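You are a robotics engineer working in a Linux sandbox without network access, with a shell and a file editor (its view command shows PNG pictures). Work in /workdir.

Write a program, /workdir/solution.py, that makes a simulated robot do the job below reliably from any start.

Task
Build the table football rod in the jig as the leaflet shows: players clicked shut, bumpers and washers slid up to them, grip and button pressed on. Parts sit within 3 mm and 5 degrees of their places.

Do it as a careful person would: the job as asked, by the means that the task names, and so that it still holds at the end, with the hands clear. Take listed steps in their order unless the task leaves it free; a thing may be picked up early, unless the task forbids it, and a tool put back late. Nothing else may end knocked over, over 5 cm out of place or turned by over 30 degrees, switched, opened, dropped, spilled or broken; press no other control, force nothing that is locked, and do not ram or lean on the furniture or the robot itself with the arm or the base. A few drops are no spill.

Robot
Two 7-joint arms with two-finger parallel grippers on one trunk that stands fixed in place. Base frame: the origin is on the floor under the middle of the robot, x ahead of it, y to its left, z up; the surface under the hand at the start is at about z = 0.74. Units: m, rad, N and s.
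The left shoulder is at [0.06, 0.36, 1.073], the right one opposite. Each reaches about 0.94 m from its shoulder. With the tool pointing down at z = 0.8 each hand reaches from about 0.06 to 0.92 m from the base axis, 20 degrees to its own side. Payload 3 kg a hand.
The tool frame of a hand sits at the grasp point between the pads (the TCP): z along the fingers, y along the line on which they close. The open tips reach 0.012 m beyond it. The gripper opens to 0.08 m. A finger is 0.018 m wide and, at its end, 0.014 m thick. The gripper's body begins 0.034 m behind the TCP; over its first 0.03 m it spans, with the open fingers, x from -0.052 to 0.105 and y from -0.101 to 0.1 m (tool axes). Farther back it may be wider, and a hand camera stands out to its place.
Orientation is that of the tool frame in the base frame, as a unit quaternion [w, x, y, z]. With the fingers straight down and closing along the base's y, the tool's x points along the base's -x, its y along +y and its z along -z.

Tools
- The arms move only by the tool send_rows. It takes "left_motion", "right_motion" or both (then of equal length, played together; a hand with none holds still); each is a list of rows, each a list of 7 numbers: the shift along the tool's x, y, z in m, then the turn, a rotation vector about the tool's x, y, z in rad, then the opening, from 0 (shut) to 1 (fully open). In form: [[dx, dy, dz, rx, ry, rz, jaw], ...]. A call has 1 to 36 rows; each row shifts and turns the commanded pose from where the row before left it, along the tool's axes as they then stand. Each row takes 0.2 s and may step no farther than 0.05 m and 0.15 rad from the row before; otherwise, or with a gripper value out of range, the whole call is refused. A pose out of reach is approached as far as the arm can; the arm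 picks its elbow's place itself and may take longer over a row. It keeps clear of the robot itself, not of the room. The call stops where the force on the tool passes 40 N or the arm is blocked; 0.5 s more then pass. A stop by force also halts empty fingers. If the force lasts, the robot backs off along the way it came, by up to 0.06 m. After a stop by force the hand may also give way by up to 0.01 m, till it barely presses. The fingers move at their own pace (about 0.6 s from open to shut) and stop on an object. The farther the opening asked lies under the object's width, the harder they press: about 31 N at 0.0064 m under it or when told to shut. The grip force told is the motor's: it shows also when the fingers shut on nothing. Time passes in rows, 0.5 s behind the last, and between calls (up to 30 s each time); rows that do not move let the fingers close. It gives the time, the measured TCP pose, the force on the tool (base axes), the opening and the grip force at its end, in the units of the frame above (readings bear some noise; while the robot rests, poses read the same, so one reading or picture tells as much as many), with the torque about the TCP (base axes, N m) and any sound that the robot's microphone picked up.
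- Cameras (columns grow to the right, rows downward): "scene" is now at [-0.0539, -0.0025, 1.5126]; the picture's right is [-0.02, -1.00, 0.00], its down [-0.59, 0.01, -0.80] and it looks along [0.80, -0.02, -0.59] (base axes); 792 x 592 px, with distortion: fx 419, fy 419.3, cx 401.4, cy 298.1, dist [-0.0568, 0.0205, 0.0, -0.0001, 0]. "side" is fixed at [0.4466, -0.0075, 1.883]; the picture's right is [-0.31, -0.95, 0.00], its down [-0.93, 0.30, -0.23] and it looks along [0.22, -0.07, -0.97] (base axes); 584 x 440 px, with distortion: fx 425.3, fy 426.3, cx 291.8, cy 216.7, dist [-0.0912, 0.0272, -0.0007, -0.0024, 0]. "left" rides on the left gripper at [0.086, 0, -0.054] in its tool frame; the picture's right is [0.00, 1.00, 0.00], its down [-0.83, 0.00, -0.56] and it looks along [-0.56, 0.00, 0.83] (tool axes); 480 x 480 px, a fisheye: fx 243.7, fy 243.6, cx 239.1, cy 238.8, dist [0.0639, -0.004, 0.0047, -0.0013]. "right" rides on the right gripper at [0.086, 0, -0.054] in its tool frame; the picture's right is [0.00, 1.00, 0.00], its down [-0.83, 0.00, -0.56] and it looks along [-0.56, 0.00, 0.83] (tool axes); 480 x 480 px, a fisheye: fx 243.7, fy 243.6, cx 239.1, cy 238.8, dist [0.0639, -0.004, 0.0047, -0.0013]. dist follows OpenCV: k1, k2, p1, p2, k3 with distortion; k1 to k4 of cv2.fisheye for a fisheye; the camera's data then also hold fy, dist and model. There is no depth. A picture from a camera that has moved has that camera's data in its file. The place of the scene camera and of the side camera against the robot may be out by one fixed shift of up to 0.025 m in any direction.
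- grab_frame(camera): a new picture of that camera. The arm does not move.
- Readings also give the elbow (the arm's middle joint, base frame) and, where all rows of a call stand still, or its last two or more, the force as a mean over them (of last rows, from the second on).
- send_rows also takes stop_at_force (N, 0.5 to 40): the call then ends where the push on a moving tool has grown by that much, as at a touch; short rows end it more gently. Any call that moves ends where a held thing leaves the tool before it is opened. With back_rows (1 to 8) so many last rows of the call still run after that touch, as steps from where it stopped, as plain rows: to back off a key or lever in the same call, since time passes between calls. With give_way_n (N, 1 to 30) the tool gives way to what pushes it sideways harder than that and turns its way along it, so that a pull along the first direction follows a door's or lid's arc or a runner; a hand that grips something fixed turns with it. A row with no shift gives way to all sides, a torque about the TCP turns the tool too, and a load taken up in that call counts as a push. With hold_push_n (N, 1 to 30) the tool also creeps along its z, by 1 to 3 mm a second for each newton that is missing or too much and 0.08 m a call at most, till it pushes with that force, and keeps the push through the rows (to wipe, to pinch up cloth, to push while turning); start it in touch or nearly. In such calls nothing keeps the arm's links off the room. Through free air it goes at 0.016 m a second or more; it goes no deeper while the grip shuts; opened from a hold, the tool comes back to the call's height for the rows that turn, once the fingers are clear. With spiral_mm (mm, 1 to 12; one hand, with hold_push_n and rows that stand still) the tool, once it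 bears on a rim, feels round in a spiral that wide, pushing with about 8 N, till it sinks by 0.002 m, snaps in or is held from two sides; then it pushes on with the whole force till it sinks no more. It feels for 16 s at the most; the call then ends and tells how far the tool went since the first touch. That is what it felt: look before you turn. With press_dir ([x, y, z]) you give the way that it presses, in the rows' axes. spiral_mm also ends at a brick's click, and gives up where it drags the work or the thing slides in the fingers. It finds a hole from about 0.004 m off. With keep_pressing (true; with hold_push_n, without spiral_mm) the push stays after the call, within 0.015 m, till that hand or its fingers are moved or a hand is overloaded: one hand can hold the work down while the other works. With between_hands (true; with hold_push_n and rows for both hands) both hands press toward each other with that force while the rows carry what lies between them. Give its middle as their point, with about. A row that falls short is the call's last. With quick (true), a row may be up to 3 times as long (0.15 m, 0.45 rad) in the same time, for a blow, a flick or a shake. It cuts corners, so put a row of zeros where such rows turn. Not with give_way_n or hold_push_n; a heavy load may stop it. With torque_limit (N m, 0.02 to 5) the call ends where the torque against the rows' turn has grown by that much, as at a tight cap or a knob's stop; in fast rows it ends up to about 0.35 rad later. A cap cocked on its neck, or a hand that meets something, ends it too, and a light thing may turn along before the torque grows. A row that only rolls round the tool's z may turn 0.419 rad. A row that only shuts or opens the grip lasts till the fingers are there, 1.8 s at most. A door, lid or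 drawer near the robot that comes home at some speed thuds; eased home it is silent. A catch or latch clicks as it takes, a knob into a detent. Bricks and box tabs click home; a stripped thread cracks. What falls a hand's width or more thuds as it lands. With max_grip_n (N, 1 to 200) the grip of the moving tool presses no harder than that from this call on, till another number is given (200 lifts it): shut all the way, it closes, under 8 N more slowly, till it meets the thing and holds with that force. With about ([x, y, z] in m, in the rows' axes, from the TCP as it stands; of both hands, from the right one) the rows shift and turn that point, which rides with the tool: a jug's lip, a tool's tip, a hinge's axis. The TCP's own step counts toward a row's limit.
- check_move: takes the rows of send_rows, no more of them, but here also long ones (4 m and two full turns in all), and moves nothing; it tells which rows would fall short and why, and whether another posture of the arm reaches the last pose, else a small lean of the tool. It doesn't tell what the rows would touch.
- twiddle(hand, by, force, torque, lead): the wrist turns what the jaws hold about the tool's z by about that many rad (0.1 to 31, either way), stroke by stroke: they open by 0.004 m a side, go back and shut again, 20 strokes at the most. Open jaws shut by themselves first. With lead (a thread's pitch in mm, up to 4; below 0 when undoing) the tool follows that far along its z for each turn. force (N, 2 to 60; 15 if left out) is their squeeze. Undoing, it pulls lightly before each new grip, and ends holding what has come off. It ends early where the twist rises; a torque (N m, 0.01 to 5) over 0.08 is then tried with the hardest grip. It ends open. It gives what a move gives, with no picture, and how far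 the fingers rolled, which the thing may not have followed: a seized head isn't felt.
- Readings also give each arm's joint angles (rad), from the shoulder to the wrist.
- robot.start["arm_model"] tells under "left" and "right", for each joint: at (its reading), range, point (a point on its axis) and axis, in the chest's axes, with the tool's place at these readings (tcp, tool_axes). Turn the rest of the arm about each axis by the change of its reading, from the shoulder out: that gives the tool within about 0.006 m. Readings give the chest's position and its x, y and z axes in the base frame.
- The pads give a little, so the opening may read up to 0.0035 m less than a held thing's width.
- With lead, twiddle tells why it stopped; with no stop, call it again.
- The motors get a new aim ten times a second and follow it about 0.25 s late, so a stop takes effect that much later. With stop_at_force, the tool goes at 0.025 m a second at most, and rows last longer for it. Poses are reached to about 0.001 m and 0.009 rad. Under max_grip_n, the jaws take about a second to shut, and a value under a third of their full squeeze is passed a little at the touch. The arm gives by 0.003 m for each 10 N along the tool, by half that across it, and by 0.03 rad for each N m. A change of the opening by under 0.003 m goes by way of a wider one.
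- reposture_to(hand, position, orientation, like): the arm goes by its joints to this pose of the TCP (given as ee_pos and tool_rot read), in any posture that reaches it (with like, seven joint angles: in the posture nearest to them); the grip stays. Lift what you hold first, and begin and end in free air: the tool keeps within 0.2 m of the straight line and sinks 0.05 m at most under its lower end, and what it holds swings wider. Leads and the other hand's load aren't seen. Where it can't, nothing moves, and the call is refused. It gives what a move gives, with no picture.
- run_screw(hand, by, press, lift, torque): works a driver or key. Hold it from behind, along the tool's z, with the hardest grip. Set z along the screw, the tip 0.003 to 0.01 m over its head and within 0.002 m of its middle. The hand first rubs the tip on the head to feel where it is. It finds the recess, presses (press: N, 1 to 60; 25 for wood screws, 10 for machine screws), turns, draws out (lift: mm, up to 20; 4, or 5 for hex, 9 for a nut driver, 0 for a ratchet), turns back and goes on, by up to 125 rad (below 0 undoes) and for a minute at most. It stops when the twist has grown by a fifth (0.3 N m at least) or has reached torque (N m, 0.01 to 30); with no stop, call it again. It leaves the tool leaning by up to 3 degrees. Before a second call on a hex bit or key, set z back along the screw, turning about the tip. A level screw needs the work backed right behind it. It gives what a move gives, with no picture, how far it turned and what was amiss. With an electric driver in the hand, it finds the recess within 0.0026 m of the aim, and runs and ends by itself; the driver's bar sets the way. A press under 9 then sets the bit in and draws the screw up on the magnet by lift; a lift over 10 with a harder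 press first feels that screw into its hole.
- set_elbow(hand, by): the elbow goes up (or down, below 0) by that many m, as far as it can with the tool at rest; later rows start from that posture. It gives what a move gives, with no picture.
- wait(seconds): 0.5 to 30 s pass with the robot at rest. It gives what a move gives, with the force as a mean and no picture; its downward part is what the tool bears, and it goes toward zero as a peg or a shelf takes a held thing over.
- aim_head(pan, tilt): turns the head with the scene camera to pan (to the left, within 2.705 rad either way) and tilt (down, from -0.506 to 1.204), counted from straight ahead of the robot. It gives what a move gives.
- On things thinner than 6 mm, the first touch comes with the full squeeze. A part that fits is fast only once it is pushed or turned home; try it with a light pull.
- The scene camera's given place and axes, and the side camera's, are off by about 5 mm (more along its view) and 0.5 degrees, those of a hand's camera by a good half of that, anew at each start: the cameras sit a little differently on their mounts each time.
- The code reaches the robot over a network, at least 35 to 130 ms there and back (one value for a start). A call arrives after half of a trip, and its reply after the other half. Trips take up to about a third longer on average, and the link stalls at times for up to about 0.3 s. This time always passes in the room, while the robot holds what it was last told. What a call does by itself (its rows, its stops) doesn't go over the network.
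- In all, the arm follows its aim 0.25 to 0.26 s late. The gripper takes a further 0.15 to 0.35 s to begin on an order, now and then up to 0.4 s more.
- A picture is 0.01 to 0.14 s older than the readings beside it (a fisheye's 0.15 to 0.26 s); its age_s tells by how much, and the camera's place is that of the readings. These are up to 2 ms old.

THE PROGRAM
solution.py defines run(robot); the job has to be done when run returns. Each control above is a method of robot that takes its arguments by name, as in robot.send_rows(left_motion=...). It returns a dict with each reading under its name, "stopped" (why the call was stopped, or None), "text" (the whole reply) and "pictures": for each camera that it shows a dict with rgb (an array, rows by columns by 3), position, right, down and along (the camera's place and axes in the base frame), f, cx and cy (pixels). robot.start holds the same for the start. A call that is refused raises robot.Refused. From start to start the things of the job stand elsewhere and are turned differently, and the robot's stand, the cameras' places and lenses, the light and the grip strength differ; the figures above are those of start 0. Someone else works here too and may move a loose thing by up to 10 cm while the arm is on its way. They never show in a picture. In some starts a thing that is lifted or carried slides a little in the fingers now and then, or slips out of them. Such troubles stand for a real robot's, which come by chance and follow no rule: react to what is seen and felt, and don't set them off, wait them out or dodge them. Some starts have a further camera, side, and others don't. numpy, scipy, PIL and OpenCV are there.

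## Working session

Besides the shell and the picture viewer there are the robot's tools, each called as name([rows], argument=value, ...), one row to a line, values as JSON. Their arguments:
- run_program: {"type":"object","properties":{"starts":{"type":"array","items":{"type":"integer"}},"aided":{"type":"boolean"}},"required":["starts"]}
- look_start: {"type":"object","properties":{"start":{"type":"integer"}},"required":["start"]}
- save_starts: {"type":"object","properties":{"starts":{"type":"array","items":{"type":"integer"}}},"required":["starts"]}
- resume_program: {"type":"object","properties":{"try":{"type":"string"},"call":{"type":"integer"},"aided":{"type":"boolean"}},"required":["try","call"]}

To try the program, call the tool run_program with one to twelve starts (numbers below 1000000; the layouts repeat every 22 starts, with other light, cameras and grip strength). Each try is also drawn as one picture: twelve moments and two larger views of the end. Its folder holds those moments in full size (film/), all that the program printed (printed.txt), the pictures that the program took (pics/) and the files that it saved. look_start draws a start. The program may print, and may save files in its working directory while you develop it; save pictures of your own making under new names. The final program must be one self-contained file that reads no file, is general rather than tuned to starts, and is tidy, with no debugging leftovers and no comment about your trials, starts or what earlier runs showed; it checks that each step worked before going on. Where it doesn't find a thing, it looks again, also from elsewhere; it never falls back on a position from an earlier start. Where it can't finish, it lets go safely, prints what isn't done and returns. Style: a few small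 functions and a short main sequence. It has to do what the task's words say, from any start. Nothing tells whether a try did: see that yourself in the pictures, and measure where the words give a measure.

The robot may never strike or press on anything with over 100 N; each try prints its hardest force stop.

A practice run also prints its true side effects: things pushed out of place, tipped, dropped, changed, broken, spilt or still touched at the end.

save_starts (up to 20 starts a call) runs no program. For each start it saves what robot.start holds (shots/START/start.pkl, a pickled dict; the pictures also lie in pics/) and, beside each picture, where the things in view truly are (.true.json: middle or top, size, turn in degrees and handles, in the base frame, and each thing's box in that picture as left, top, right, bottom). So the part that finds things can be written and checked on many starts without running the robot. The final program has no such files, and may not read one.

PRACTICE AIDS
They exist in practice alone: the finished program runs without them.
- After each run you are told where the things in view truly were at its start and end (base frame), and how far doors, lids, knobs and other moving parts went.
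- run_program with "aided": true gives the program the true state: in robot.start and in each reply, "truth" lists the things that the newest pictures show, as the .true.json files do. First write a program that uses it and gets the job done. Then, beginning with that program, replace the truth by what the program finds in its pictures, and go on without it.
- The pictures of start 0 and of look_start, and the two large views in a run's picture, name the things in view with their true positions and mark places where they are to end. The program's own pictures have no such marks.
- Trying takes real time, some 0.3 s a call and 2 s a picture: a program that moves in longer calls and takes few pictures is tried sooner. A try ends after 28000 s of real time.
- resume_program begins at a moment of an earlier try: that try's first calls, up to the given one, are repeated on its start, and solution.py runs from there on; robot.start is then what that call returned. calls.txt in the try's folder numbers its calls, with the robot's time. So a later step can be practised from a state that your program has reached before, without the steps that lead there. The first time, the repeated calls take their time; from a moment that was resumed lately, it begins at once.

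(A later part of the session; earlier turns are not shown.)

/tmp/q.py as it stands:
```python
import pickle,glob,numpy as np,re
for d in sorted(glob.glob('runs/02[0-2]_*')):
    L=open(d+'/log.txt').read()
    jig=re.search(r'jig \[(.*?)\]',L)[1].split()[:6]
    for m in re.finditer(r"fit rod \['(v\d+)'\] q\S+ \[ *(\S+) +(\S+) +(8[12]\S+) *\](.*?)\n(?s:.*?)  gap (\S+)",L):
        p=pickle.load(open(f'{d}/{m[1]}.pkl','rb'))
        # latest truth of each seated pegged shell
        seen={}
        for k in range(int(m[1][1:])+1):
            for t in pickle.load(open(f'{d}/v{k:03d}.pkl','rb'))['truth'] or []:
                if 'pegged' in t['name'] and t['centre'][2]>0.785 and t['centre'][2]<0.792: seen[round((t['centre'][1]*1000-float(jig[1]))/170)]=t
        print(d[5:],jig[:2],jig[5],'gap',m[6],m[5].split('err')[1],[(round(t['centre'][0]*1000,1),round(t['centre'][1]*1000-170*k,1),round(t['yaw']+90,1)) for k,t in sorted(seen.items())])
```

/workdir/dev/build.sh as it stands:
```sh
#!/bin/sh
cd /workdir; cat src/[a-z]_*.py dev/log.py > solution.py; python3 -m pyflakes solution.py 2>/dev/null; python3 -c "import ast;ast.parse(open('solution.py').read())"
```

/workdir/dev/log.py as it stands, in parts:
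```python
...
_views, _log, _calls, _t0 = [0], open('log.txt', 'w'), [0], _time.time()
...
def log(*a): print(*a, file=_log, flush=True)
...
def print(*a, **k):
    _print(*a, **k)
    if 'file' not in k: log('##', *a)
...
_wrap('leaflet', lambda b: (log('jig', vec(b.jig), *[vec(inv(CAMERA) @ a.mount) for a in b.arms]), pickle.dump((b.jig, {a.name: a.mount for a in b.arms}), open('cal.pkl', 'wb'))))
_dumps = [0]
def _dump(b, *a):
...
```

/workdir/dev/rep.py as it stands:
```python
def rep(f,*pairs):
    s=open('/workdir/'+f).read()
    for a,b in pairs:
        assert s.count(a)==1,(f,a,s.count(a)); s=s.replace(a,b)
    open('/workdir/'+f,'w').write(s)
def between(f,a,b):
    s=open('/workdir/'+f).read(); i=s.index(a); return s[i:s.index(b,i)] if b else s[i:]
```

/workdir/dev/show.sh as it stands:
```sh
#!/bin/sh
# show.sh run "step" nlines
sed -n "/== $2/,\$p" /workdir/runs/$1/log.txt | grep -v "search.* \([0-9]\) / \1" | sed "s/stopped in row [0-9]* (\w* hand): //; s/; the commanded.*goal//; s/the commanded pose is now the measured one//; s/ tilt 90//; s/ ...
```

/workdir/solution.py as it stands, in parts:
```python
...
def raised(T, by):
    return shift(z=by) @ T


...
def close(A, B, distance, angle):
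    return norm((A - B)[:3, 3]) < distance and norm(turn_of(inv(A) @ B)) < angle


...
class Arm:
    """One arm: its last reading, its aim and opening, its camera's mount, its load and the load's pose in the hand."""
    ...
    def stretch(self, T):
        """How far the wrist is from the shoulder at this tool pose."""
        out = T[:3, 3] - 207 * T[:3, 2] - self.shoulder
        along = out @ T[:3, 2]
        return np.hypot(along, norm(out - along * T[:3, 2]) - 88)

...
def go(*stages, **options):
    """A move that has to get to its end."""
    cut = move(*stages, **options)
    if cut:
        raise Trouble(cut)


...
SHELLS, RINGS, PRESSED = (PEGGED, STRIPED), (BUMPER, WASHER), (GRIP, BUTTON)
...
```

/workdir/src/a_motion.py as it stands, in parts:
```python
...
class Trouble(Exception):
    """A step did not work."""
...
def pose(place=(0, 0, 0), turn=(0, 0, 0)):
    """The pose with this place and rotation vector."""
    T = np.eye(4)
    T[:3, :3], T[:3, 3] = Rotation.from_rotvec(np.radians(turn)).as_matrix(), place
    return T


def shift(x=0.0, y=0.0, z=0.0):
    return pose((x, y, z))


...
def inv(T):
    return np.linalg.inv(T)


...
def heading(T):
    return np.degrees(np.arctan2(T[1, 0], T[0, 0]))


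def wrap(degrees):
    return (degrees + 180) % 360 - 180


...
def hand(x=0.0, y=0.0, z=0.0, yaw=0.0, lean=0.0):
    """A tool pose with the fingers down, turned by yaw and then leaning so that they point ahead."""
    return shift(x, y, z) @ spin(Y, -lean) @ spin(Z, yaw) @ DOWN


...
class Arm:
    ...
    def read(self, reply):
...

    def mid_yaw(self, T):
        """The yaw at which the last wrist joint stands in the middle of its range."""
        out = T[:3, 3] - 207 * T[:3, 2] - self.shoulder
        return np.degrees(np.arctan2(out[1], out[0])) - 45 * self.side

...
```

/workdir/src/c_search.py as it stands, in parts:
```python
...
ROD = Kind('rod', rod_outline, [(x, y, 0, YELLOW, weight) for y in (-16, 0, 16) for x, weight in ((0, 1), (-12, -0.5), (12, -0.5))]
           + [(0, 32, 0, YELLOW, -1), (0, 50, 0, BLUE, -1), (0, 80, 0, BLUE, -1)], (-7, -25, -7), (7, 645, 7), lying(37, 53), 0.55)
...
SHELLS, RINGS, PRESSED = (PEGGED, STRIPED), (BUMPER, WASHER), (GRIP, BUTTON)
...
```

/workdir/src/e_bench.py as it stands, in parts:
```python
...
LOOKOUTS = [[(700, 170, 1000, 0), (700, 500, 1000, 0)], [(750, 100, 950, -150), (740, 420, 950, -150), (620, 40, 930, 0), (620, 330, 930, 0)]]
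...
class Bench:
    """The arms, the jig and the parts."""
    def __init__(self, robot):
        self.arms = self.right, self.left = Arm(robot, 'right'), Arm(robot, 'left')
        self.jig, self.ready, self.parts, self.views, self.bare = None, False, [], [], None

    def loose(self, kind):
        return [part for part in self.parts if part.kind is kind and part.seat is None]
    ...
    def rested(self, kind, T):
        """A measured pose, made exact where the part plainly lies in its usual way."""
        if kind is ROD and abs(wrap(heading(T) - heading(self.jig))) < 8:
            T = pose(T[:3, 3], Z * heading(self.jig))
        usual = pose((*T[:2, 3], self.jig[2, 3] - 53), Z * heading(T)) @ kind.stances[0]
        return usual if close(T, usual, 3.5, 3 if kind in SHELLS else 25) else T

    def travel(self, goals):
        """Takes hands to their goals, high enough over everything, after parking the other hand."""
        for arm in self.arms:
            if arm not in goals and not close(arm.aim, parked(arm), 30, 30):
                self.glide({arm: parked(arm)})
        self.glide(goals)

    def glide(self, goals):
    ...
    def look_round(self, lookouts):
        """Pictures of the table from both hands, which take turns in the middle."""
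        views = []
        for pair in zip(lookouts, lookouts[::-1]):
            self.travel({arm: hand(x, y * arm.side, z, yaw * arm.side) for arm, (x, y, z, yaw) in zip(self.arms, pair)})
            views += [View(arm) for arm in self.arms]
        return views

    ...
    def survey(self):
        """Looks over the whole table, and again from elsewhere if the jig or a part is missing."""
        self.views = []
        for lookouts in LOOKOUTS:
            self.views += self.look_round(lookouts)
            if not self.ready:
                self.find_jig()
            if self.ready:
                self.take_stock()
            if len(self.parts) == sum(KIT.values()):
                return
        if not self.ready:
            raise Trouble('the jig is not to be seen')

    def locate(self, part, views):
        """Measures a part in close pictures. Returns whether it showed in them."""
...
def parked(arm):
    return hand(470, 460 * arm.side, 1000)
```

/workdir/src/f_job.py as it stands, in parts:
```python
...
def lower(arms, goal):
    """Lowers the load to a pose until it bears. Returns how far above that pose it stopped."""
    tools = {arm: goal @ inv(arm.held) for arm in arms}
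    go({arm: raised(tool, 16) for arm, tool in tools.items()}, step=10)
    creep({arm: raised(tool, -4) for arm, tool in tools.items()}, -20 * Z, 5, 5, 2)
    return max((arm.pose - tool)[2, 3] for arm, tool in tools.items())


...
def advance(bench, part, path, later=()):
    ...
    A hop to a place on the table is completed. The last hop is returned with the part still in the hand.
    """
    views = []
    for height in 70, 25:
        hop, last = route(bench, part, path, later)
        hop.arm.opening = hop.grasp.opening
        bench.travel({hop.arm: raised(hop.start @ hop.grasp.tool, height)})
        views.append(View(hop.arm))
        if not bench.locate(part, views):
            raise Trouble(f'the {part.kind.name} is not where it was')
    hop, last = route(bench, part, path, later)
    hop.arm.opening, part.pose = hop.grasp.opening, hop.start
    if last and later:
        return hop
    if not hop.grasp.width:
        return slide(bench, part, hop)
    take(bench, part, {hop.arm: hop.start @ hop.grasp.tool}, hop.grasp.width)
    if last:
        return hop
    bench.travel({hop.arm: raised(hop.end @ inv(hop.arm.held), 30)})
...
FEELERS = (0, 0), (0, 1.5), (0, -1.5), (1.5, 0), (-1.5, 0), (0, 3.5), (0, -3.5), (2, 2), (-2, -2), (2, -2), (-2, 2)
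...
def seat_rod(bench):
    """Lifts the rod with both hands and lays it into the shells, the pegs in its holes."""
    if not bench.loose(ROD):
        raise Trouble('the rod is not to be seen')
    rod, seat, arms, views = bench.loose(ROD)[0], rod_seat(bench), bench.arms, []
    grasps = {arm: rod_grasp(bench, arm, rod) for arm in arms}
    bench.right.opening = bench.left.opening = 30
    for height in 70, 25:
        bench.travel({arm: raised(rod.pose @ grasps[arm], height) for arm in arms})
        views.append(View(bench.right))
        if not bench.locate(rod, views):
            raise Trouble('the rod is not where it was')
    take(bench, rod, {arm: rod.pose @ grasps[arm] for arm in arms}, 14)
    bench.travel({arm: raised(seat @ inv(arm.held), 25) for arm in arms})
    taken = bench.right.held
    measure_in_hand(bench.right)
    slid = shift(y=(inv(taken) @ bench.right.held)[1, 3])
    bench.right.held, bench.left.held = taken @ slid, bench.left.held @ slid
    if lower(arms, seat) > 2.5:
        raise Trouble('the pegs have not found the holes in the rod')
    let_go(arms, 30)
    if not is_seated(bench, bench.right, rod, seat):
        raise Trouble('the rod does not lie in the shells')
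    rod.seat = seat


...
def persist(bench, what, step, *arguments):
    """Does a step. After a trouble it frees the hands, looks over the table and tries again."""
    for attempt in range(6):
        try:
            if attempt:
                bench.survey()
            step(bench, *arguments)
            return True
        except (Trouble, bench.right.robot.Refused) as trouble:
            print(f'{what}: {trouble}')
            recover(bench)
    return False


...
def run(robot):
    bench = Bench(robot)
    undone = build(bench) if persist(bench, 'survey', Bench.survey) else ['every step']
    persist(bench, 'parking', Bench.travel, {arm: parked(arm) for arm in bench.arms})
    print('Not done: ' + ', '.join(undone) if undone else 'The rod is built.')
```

```bash
cd /workdir && sed -i "s/02\[0-2\]_/022_/" /tmp/q.py && python3 /tmp/q.py; grep -h "fit rod" runs/022_start[345]/log.txt | cut -c1-170 | sed 's/  */ /g'; sh dev/show.sh 020_start9 "rod" 16 170
```

```text
022_start3 ['810.1', '-129.6'] -0. gap 0.2  [ 1.2 -1.5 -1.3]  tilt 90 [(787.0, -130.0, 0.0), (788.0, -129.0, 0.0), (788.0, -130.0, 0.0)]
022_start4 ['810.', '-129.9'] 0. gap 13.1  [ 0.2 -1.3 -0.6]  tilt 90 [(788.0, -130.0, 0.0), (788.0, -129.0, 0.0), (787.0, -131.0, 0.0)]
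022_start4 ['810.', '-129.9'] 0. gap -0.1  [-0.  -1.   0.1]  tilt 90 [(788.0, -129.0, 1.0), (788.0, -129.0, 0.0), (787.0, -130.0, 0.0)]
022_start5 ['810.1', '-129.6'] 0. gap 0.2  [ 0.5 -1.9 -1.1]  tilt 90 [(788.0, -129.0, 0.0), (788.0, -129.0, 0.0), (788.0, -130.0, 0.0)]
 fit rod ['v035'] q0.96 [ 905.2 -440. 776.5] d [-0.9 0.3 -0.4 -0. -0. -0. ] err [ 0.3 -0. -0.6] tilt 90
 fit rod ['v035', 'v036'] q0.96 [ 905.3 -440. 776.3] d [ 0.1 0.2 -0.6 0.1 0. -0. ] err [ 0.3 -0. -0.1] tilt 90
 fit rod ['v037'] q0.92 [ 808.6 -475.5 818.4] d [ 0.7 0.2 -0.8 0. 0.5 0.1] err [ 1.2 -1.5 -1.3] tilt 90
 fit rod ['v038', 'v039'] q0.95 [ 809.5 -474. 792.6] d [-0.7 0.6 -0.4 0. -0. -0. ] err [-0.5 -1. -0.3] tilt 90
 fit rod ['v032'] q0.96 [ 905.3 -441.3 778.8] d [-2.6 -2.2 1.3 -0. -0. 0. ] err [ 0.2 -1.3 1.8] tilt 90
 fit rod ['v032', 'v033'] q0.94 [ 905.1 -440.5 777.1] d [-0.3 0.3 -0.4 0.3 0. -0. ] err [ 0.1 -0.5 1.7] tilt 90
 fit rod ['v034'] q0.94 [ 809.9 -476.3 819.1] d [ 0.6 0.1 -0.2 0. 0.4 0.1] err [ 0.2 -1.3 -0.6] tilt 90
 fit rod ['v039'] q0.96 [ 905.1 -440.1 777.4] d [ 0.1 0.7 -0.2 -0. -0. -0. ] err [ 0. -1.1 0.1] tilt 90
 fit rod ['v039', 'v040'] q0.96 [ 905. -440.1 777.3] d [-0. 0.1 -0.2 -0. -0. -0. ] err [ 0. -1.1 0.1] tilt 90
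 fit rod ['v041'] q0.96 [ 810.2 -475. 817.2] d [ 0.8 0.1 -0. -0. 0.1 0. ] err [-0. -1. 0.1] tilt 90
 fit rod ['v042', 'v043'] q0.96 [ 810.1 -474.6 793.4] d [-0. 0.2 -0.3 -0.1 -0. 0. ] err [ 0. -0.6 -0.3] tilt 90
 fit rod ['v046'] q0.96 [ 905.2 -440.2 777.1] d [-2.6 -0.2 -0.4 0. -0. 0. ] err [-0. -0.2 0.4] tilt 90
 fit rod ['v046', 'v047'] q0.94 [ 905.2 -440.1 777. ] d [-0. 0.3 -0.5 0.2 0. 0. ] err [-0.1 -0.1 0.9] tilt 90
 fit rod ['v048'] q0.94 [ 809. -476.9 819.3] d [ 0.8 0.1 -0.1 0. 0.5 0. ] err [ 0.5 -1.9 -1.1] tilt 90
 fit rod ['v049', 'v050'] q0.96 [ 811.4 -474.2 793.1] d [ 1. 0.4 -0.4 -0.1 0. 0. ] err [ 0.1 -1.2 -0.3] tilt 90
== rod (call 135, real 417s)
 fit rod [v035] q0.96 [905.2 -240.3 776.3] d [-2. 0.6 1. 0. -0. 0. ] err [0.2 -0.3 -0.5] 
 fit rod [v035, v036] q0.96 [905. -240.3 776.4] d [-0.1 0. 0.1 0.1 -0. 0. ] err [0.1 -0.3 -0.2] 
 hop left last cost 1.4 open 50 [576. -100. 753. -0. -0. 0. -90.] -> [791. 70. 806. 0. 0. -0. -0.]
 c144 t264 r [903.4 -214.5 777.8] w29.9 F [-1.1 -0.6 -0.1] {stop_a: 6} 
 c144 t264 l [905.9 388.7 777.5] w30.7 F [0.4 1. 0.1] {stop_a: 6} 
 c149 t271 r [904.9 -215.3 803. ] w13.9 F [-0.1 0.8 -1.6] {stop_a: 20} 
 c149 t271 l [903.6 388.4 804.2] w13.7 F [0.3 -0.2 -2.4] {stop_a: 20} 
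 fit rod [v037] q0.96 [808.8 -276. 818.2] d [1.2 -0.1 -0.8 0. 0.7 0.2] err [1.8 -2. -1.1] 
 c156 t281 r [809.6 -249.1 794.3] w13.9 F [0.3 -1.2 0.7] {stop_a: 6} STOP 
 c156 t281 l [809.8 354.8 793.9] w13.7 F [-0.3 -0.6 -0.5] {stop_a: 6} STOP 
 gap 3.4
## rod: the pegs have not found the holes in the rod
 state0
 c160 t287 r [905.2 -214.7 780.9] w13.9 F [-1.8 -0.1 0. ] {stop_a: 5} STOP 
 c160 t287 l [904.6 389.2 779.8] w13.6 F [0. 0.4 -0.5] {stop_a: 5} STOP 
```

```bash
cd /workdir && cp -r src /tmp/src_022 && python3 - <<'E'
exec(open('dev/rep.py').read())
rep('src/a_motion.py',
("""    def mid_yaw(self, T):""","""    def unwind(self):
        \"\"\"Goes back to the first posture where the upper arm has wound round, and leaves the tool where it is.\"\"\"
        joints = self.name + '_joint angles'
        if abs(self.reply[joints][2]) > 1.1:
            self.read(self.robot.reposture_to(hand=self.name, position=self.reply[self.name + '_ee_pos'],
                                              orientation=self.reply[self.name + '_tool_rot'], like=self.robot.start[joints]))
            self.aim = self.pose

    def mid_yaw(self, T):"""))
rep('src/e_bench.py',
("""        self.jig, self.ready, self.parts, self.views, self.bare = None, False, [], [], None
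""","""        self.jig, self.ready, self.parts, self.views, self.bare = None, False, [], [], None
        self.lookouts = itertools.cycle(LOOKOUTS)
"""),
("""        if kind is ROD and abs(wrap(heading(T) - heading(self.jig))) < 8:
            T = pose(T[:3, 3], Z * heading(self.jig))
""","""        on_jig = inv(self.jig) @ T
        in_tray = kind in RINGS + PRESSED and (abs(on_jig[:3, 3] - [-170, 0, -31]) < [8, 200, 6]).all()
        if in_tray or kind is ROD and abs(heading(on_jig)) < 8:
            T = pose((*T[:2, 3], self.jig[2, 3] - 53), Z * heading(self.jig)) @ kind.stances[0] if in_tray else pose(T[:3, 3], Z * heading(self.jig))
"""),
("""                self.glide({arm: parked(arm)})
        self.glide(goals)
""","""                self.park(arm)
        self.glide(goals)

    def park(self, *arms):
        self.glide({arm: parked(arm) for arm in arms})
        for arm in arms:
            arm.unwind()
"""),
("""        for lookouts in LOOKOUTS:
            self.views += self.look_round(lookouts)
""","""        for _ in LOOKOUTS:
            self.views += self.look_round(next(self.lookouts))
"""),
("hand(470, 460 * arm.side, 1000)","hand(650, 560 * arm.side, 1000)"))
rep('src/f_job.py',
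("""        if not bench.locate(part, views):
            raise Trouble(f'the {part.kind.name} is not where it was')
""","""        if not bench.locate(part, views):
            bench.parts.remove(part)
            raise Trouble(f'the {part.kind.name} is not where it was')
"""),
("""    if lower(arms, seat) > 2.5:
""","""    if all(lower(arms, seat @ shift(x, y)) > 2.5 for x, y in FEELERS[:5]):
"""),
("""            if attempt:
                bench.survey()
""","""            if attempt:
                bench.park(*bench.arms)
                bench.survey()
"""),
("persist(bench, 'parking', Bench.travel, {arm: parked(arm) for arm in bench.arms})","persist(bench, 'parking', Bench.park, *bench.arms)"))
E
python3 - <<'E'
exec(open('/workdir/dev/rep.py').read())
print(between('src/e_bench.py','    def rested','    def travel'))
E
```

```text
    def rested(self, kind, T):
        """A measured pose, made exact where the part plainly lies in its usual way."""
        on_jig = inv(self.jig) @ T
        in_tray = kind in RINGS + PRESSED and (abs(on_jig[:3, 3] - [-170, 0, -31]) < [8, 200, 6]).all()
        if in_tray or kind is ROD and abs(heading(on_jig)) < 8:
            T = pose((*T[:2, 3], self.jig[2, 3] - 53), Z * heading(self.jig)) @ kind.stances[0] if in_tray else pose(T[:3, 3], Z * heading(self.jig))
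        usual = pose((*T[:2, 3], self.jig[2, 3] - 53), Z * heading(T)) @ kind.stances[0]
        return usual if close(T, usual, 3.5, 3 if kind in SHELLS else 25) else T
```

```bash
cd /workdir && python3 - <<'E'
exec(open('dev/rep.py').read())
rep('src/e_bench.py',(between('src/e_bench.py','    def rested','    def travel'),'''    def rested(self, kind, T):
        """A measured pose, made exact where the part plainly lies in its usual way. Tray and rack hold their parts along the jig."""
        on_jig = inv(self.jig) @ T
        in_tray = kind in RINGS + PRESSED and (abs(on_jig[:3, 3] - [-170, 0, -31]) < [8, 200, 8]).all()
        if in_tray or kind is ROD and abs(heading(on_jig)) < 8:
            T = pose(T[:3, 3], Z * heading(self.jig))
        usual = pose((*T[:2, 3], self.jig[2, 3] - 53), Z * heading(T)) @ kind.stances[0]
        return usual if in_tray or close(T, usual, 3.5, 3 if kind in SHELLS else 25) else T

'''))
rep('dev/log.py',("_dumps = [0]","""_unwind = Arm.unwind
def _logged_unwind(a):
    q = np.degrees(a.reply[a.name + '_joint angles']).round(); _unwind(a)
    if abs(q[2]) > 63: _calls[0] += 1; log('## unwound', a.name, q, np.degrees(a.reply[a.name + '_joint angles']).round(), a.pose[:3, 3])
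Arm.unwind = _logged_unwind
_dumps = [0]"""))
E
cat src/[a-z]_*.py dev/log.py > solution.py; cat >> solution.py <<'E'
def run(robot):
    b = Bench(robot)
    def show(tag):
        print(tag, *[(a.name[0], a.pose[:3, 3], np.degrees(a.reply[a.name + '_joint angles']).round(), round(a.stretch(a.pose))) for a in b.arms])
    robot.start = dict(robot.start); robot.start['left_joint angles'] = [0.476, -0.021, 0.155, 2.215, 0.003, 0.946, 0.63]
    go({a: raised(a.aim, 100) for a in b.arms}); show('start')
    b.park(*b.arms); show('parked'); print(b.left.reply['text'][:300])
    go({b.left: hand(902, 187, 850, -90, 25)}); show('there')
E
```

```text
(no output)
```

resume_program(try="022_start8", call=182, aided=true)

```text
start 8: the program ran to its end; ended at 328 s after 4 calls; force stops 0; side effects: none; picture: runs/024_start8/film.png
truly, at the start (base frame, m): steel rod middle [0.905, -0.13, 0.777], turned 90.0 degrees; pegged player shell middle [0.719, 0.145, 0.749], turned 124.0 degrees; pegged player shell middle [0.832, 0.256, 0.749], turned 179.0 degrees; pegged player shell middle [0.64, 0.356, 0.749], turned 103.0 degrees; rubber bumper middle [0.639, 0.005, 0.763], turned 0.0 degrees; nylon washer middle [0.641, 0.056, 0.763], turned -180.0 degrees; rubber bumper middle [0.639, -0.265, 0.763], turned 0.0 degrees; nylon washer middle [0.641, -0.316, 0.763], turned -180.0 degrees; striped player shell middle [0.65, -0.432, 0.746], turned 74.0 degrees; striped player shell middle [0.832, -0.436, 0.746], turned -82.0 degrees; striped player shell middle [0.629, -0.549, 0.746], turned -150.0 degrees; wooden grip middle [0.641, -0.1, 0.762], turned 180.0 degrees; end button middle [0.641, -0.199, 0.761], turned 134.0 degrees
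truly, at the end (base frame, m): steel rod middle [0.905, -0.13, 0.777], turned 90.0 degrees; pegged player shell middle [0.787, -0.129, 0.789], turned -89.0 degrees; pegged player shell middle [0.788, 0.039, 0.789], turned -90.0 degrees; pegged player shell middle [0.787, -0.3, 0.789], turned -90.0 degrees; rubber bumper middle [0.639, 0.005, 0.763], turned 0.0 degrees; nylon washer middle [0.641, 0.056, 0.763], turned 180.0 degrees; rubber bumper middle [0.639, -0.265, 0.763], turned 0.0 degrees; nylon washer middle [0.641, -0.316, 0.763], turned -180.0 degrees; striped player shell middle [0.65, -0.432, 0.746], turned 74.0 degrees; striped player shell middle [0.755, -0.543, 0.747], turned 0.0 degrees; striped player shell middle [0.629, -0.549, 0.746], turned -150.0 degrees; wooden grip middle [0.641, -0.1, 0.762], turned 180.0 degrees; end button middle [0.641, -0.199, 0.761], turned 134.0 degrees; leaflet middle [1.114, -0.05, 0.873], turned -91.0 degrees
truly, parts that move: floor fan vanes turns from 0 (shut) to 180 (open) degrees: 0 at the start, 0 to 0 on the way, 0 at the end
start ('r', array([ 905. , -414.7,  950.4]), array([-19.,  59.,  28.,  56., -28.,  50., -84.]), 694) ('l', array([903.9, 184.7, 952.1]), array([ 163.,  -79., -104.,   51.,  -87.,   65.,  -54.]), 696)
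parked ('r', array([ 651. , -563. ,  999.8]), array([-37.,  18.,  19., 106.,  -7.,  57., -15.]), 553) ('l', array([ 648.6,  560.9, 1003.2]), array([-22.,  17.,   4., 107.,  -1.,  57., -18.]), 553)
time_s: 324.3
left_ee_pos: [0.6486, 0.5609, 1.0032]
left_tool_rot: [-0.004, 0.001, 1.0, 0.001]
left_ft_force: [0.0, -0.2, -0.4]
left_wrist_torque: [0.01, 0.01, -0.01]
left_width: 0.0303
left_finger_force: 0.0
left_joint angles: [-0.386, 0.29, 0.063, 1.862, -0.026, 0.997, -0.312]
left_elbow: [0.221, 
there ('r', array([ 651. , -563. ,  999.8]), array([-37.,  18.,  19., 106.,  -7.,  57., -15.]), 553) ('l', array([904.2, 183.2, 851.1]), array([  4.,  68.,  15.,  52., -28.,  38., -65.]), 700)
```

```bash
cd /workdir && sh dev/build.sh
```

```text
(no output)
```

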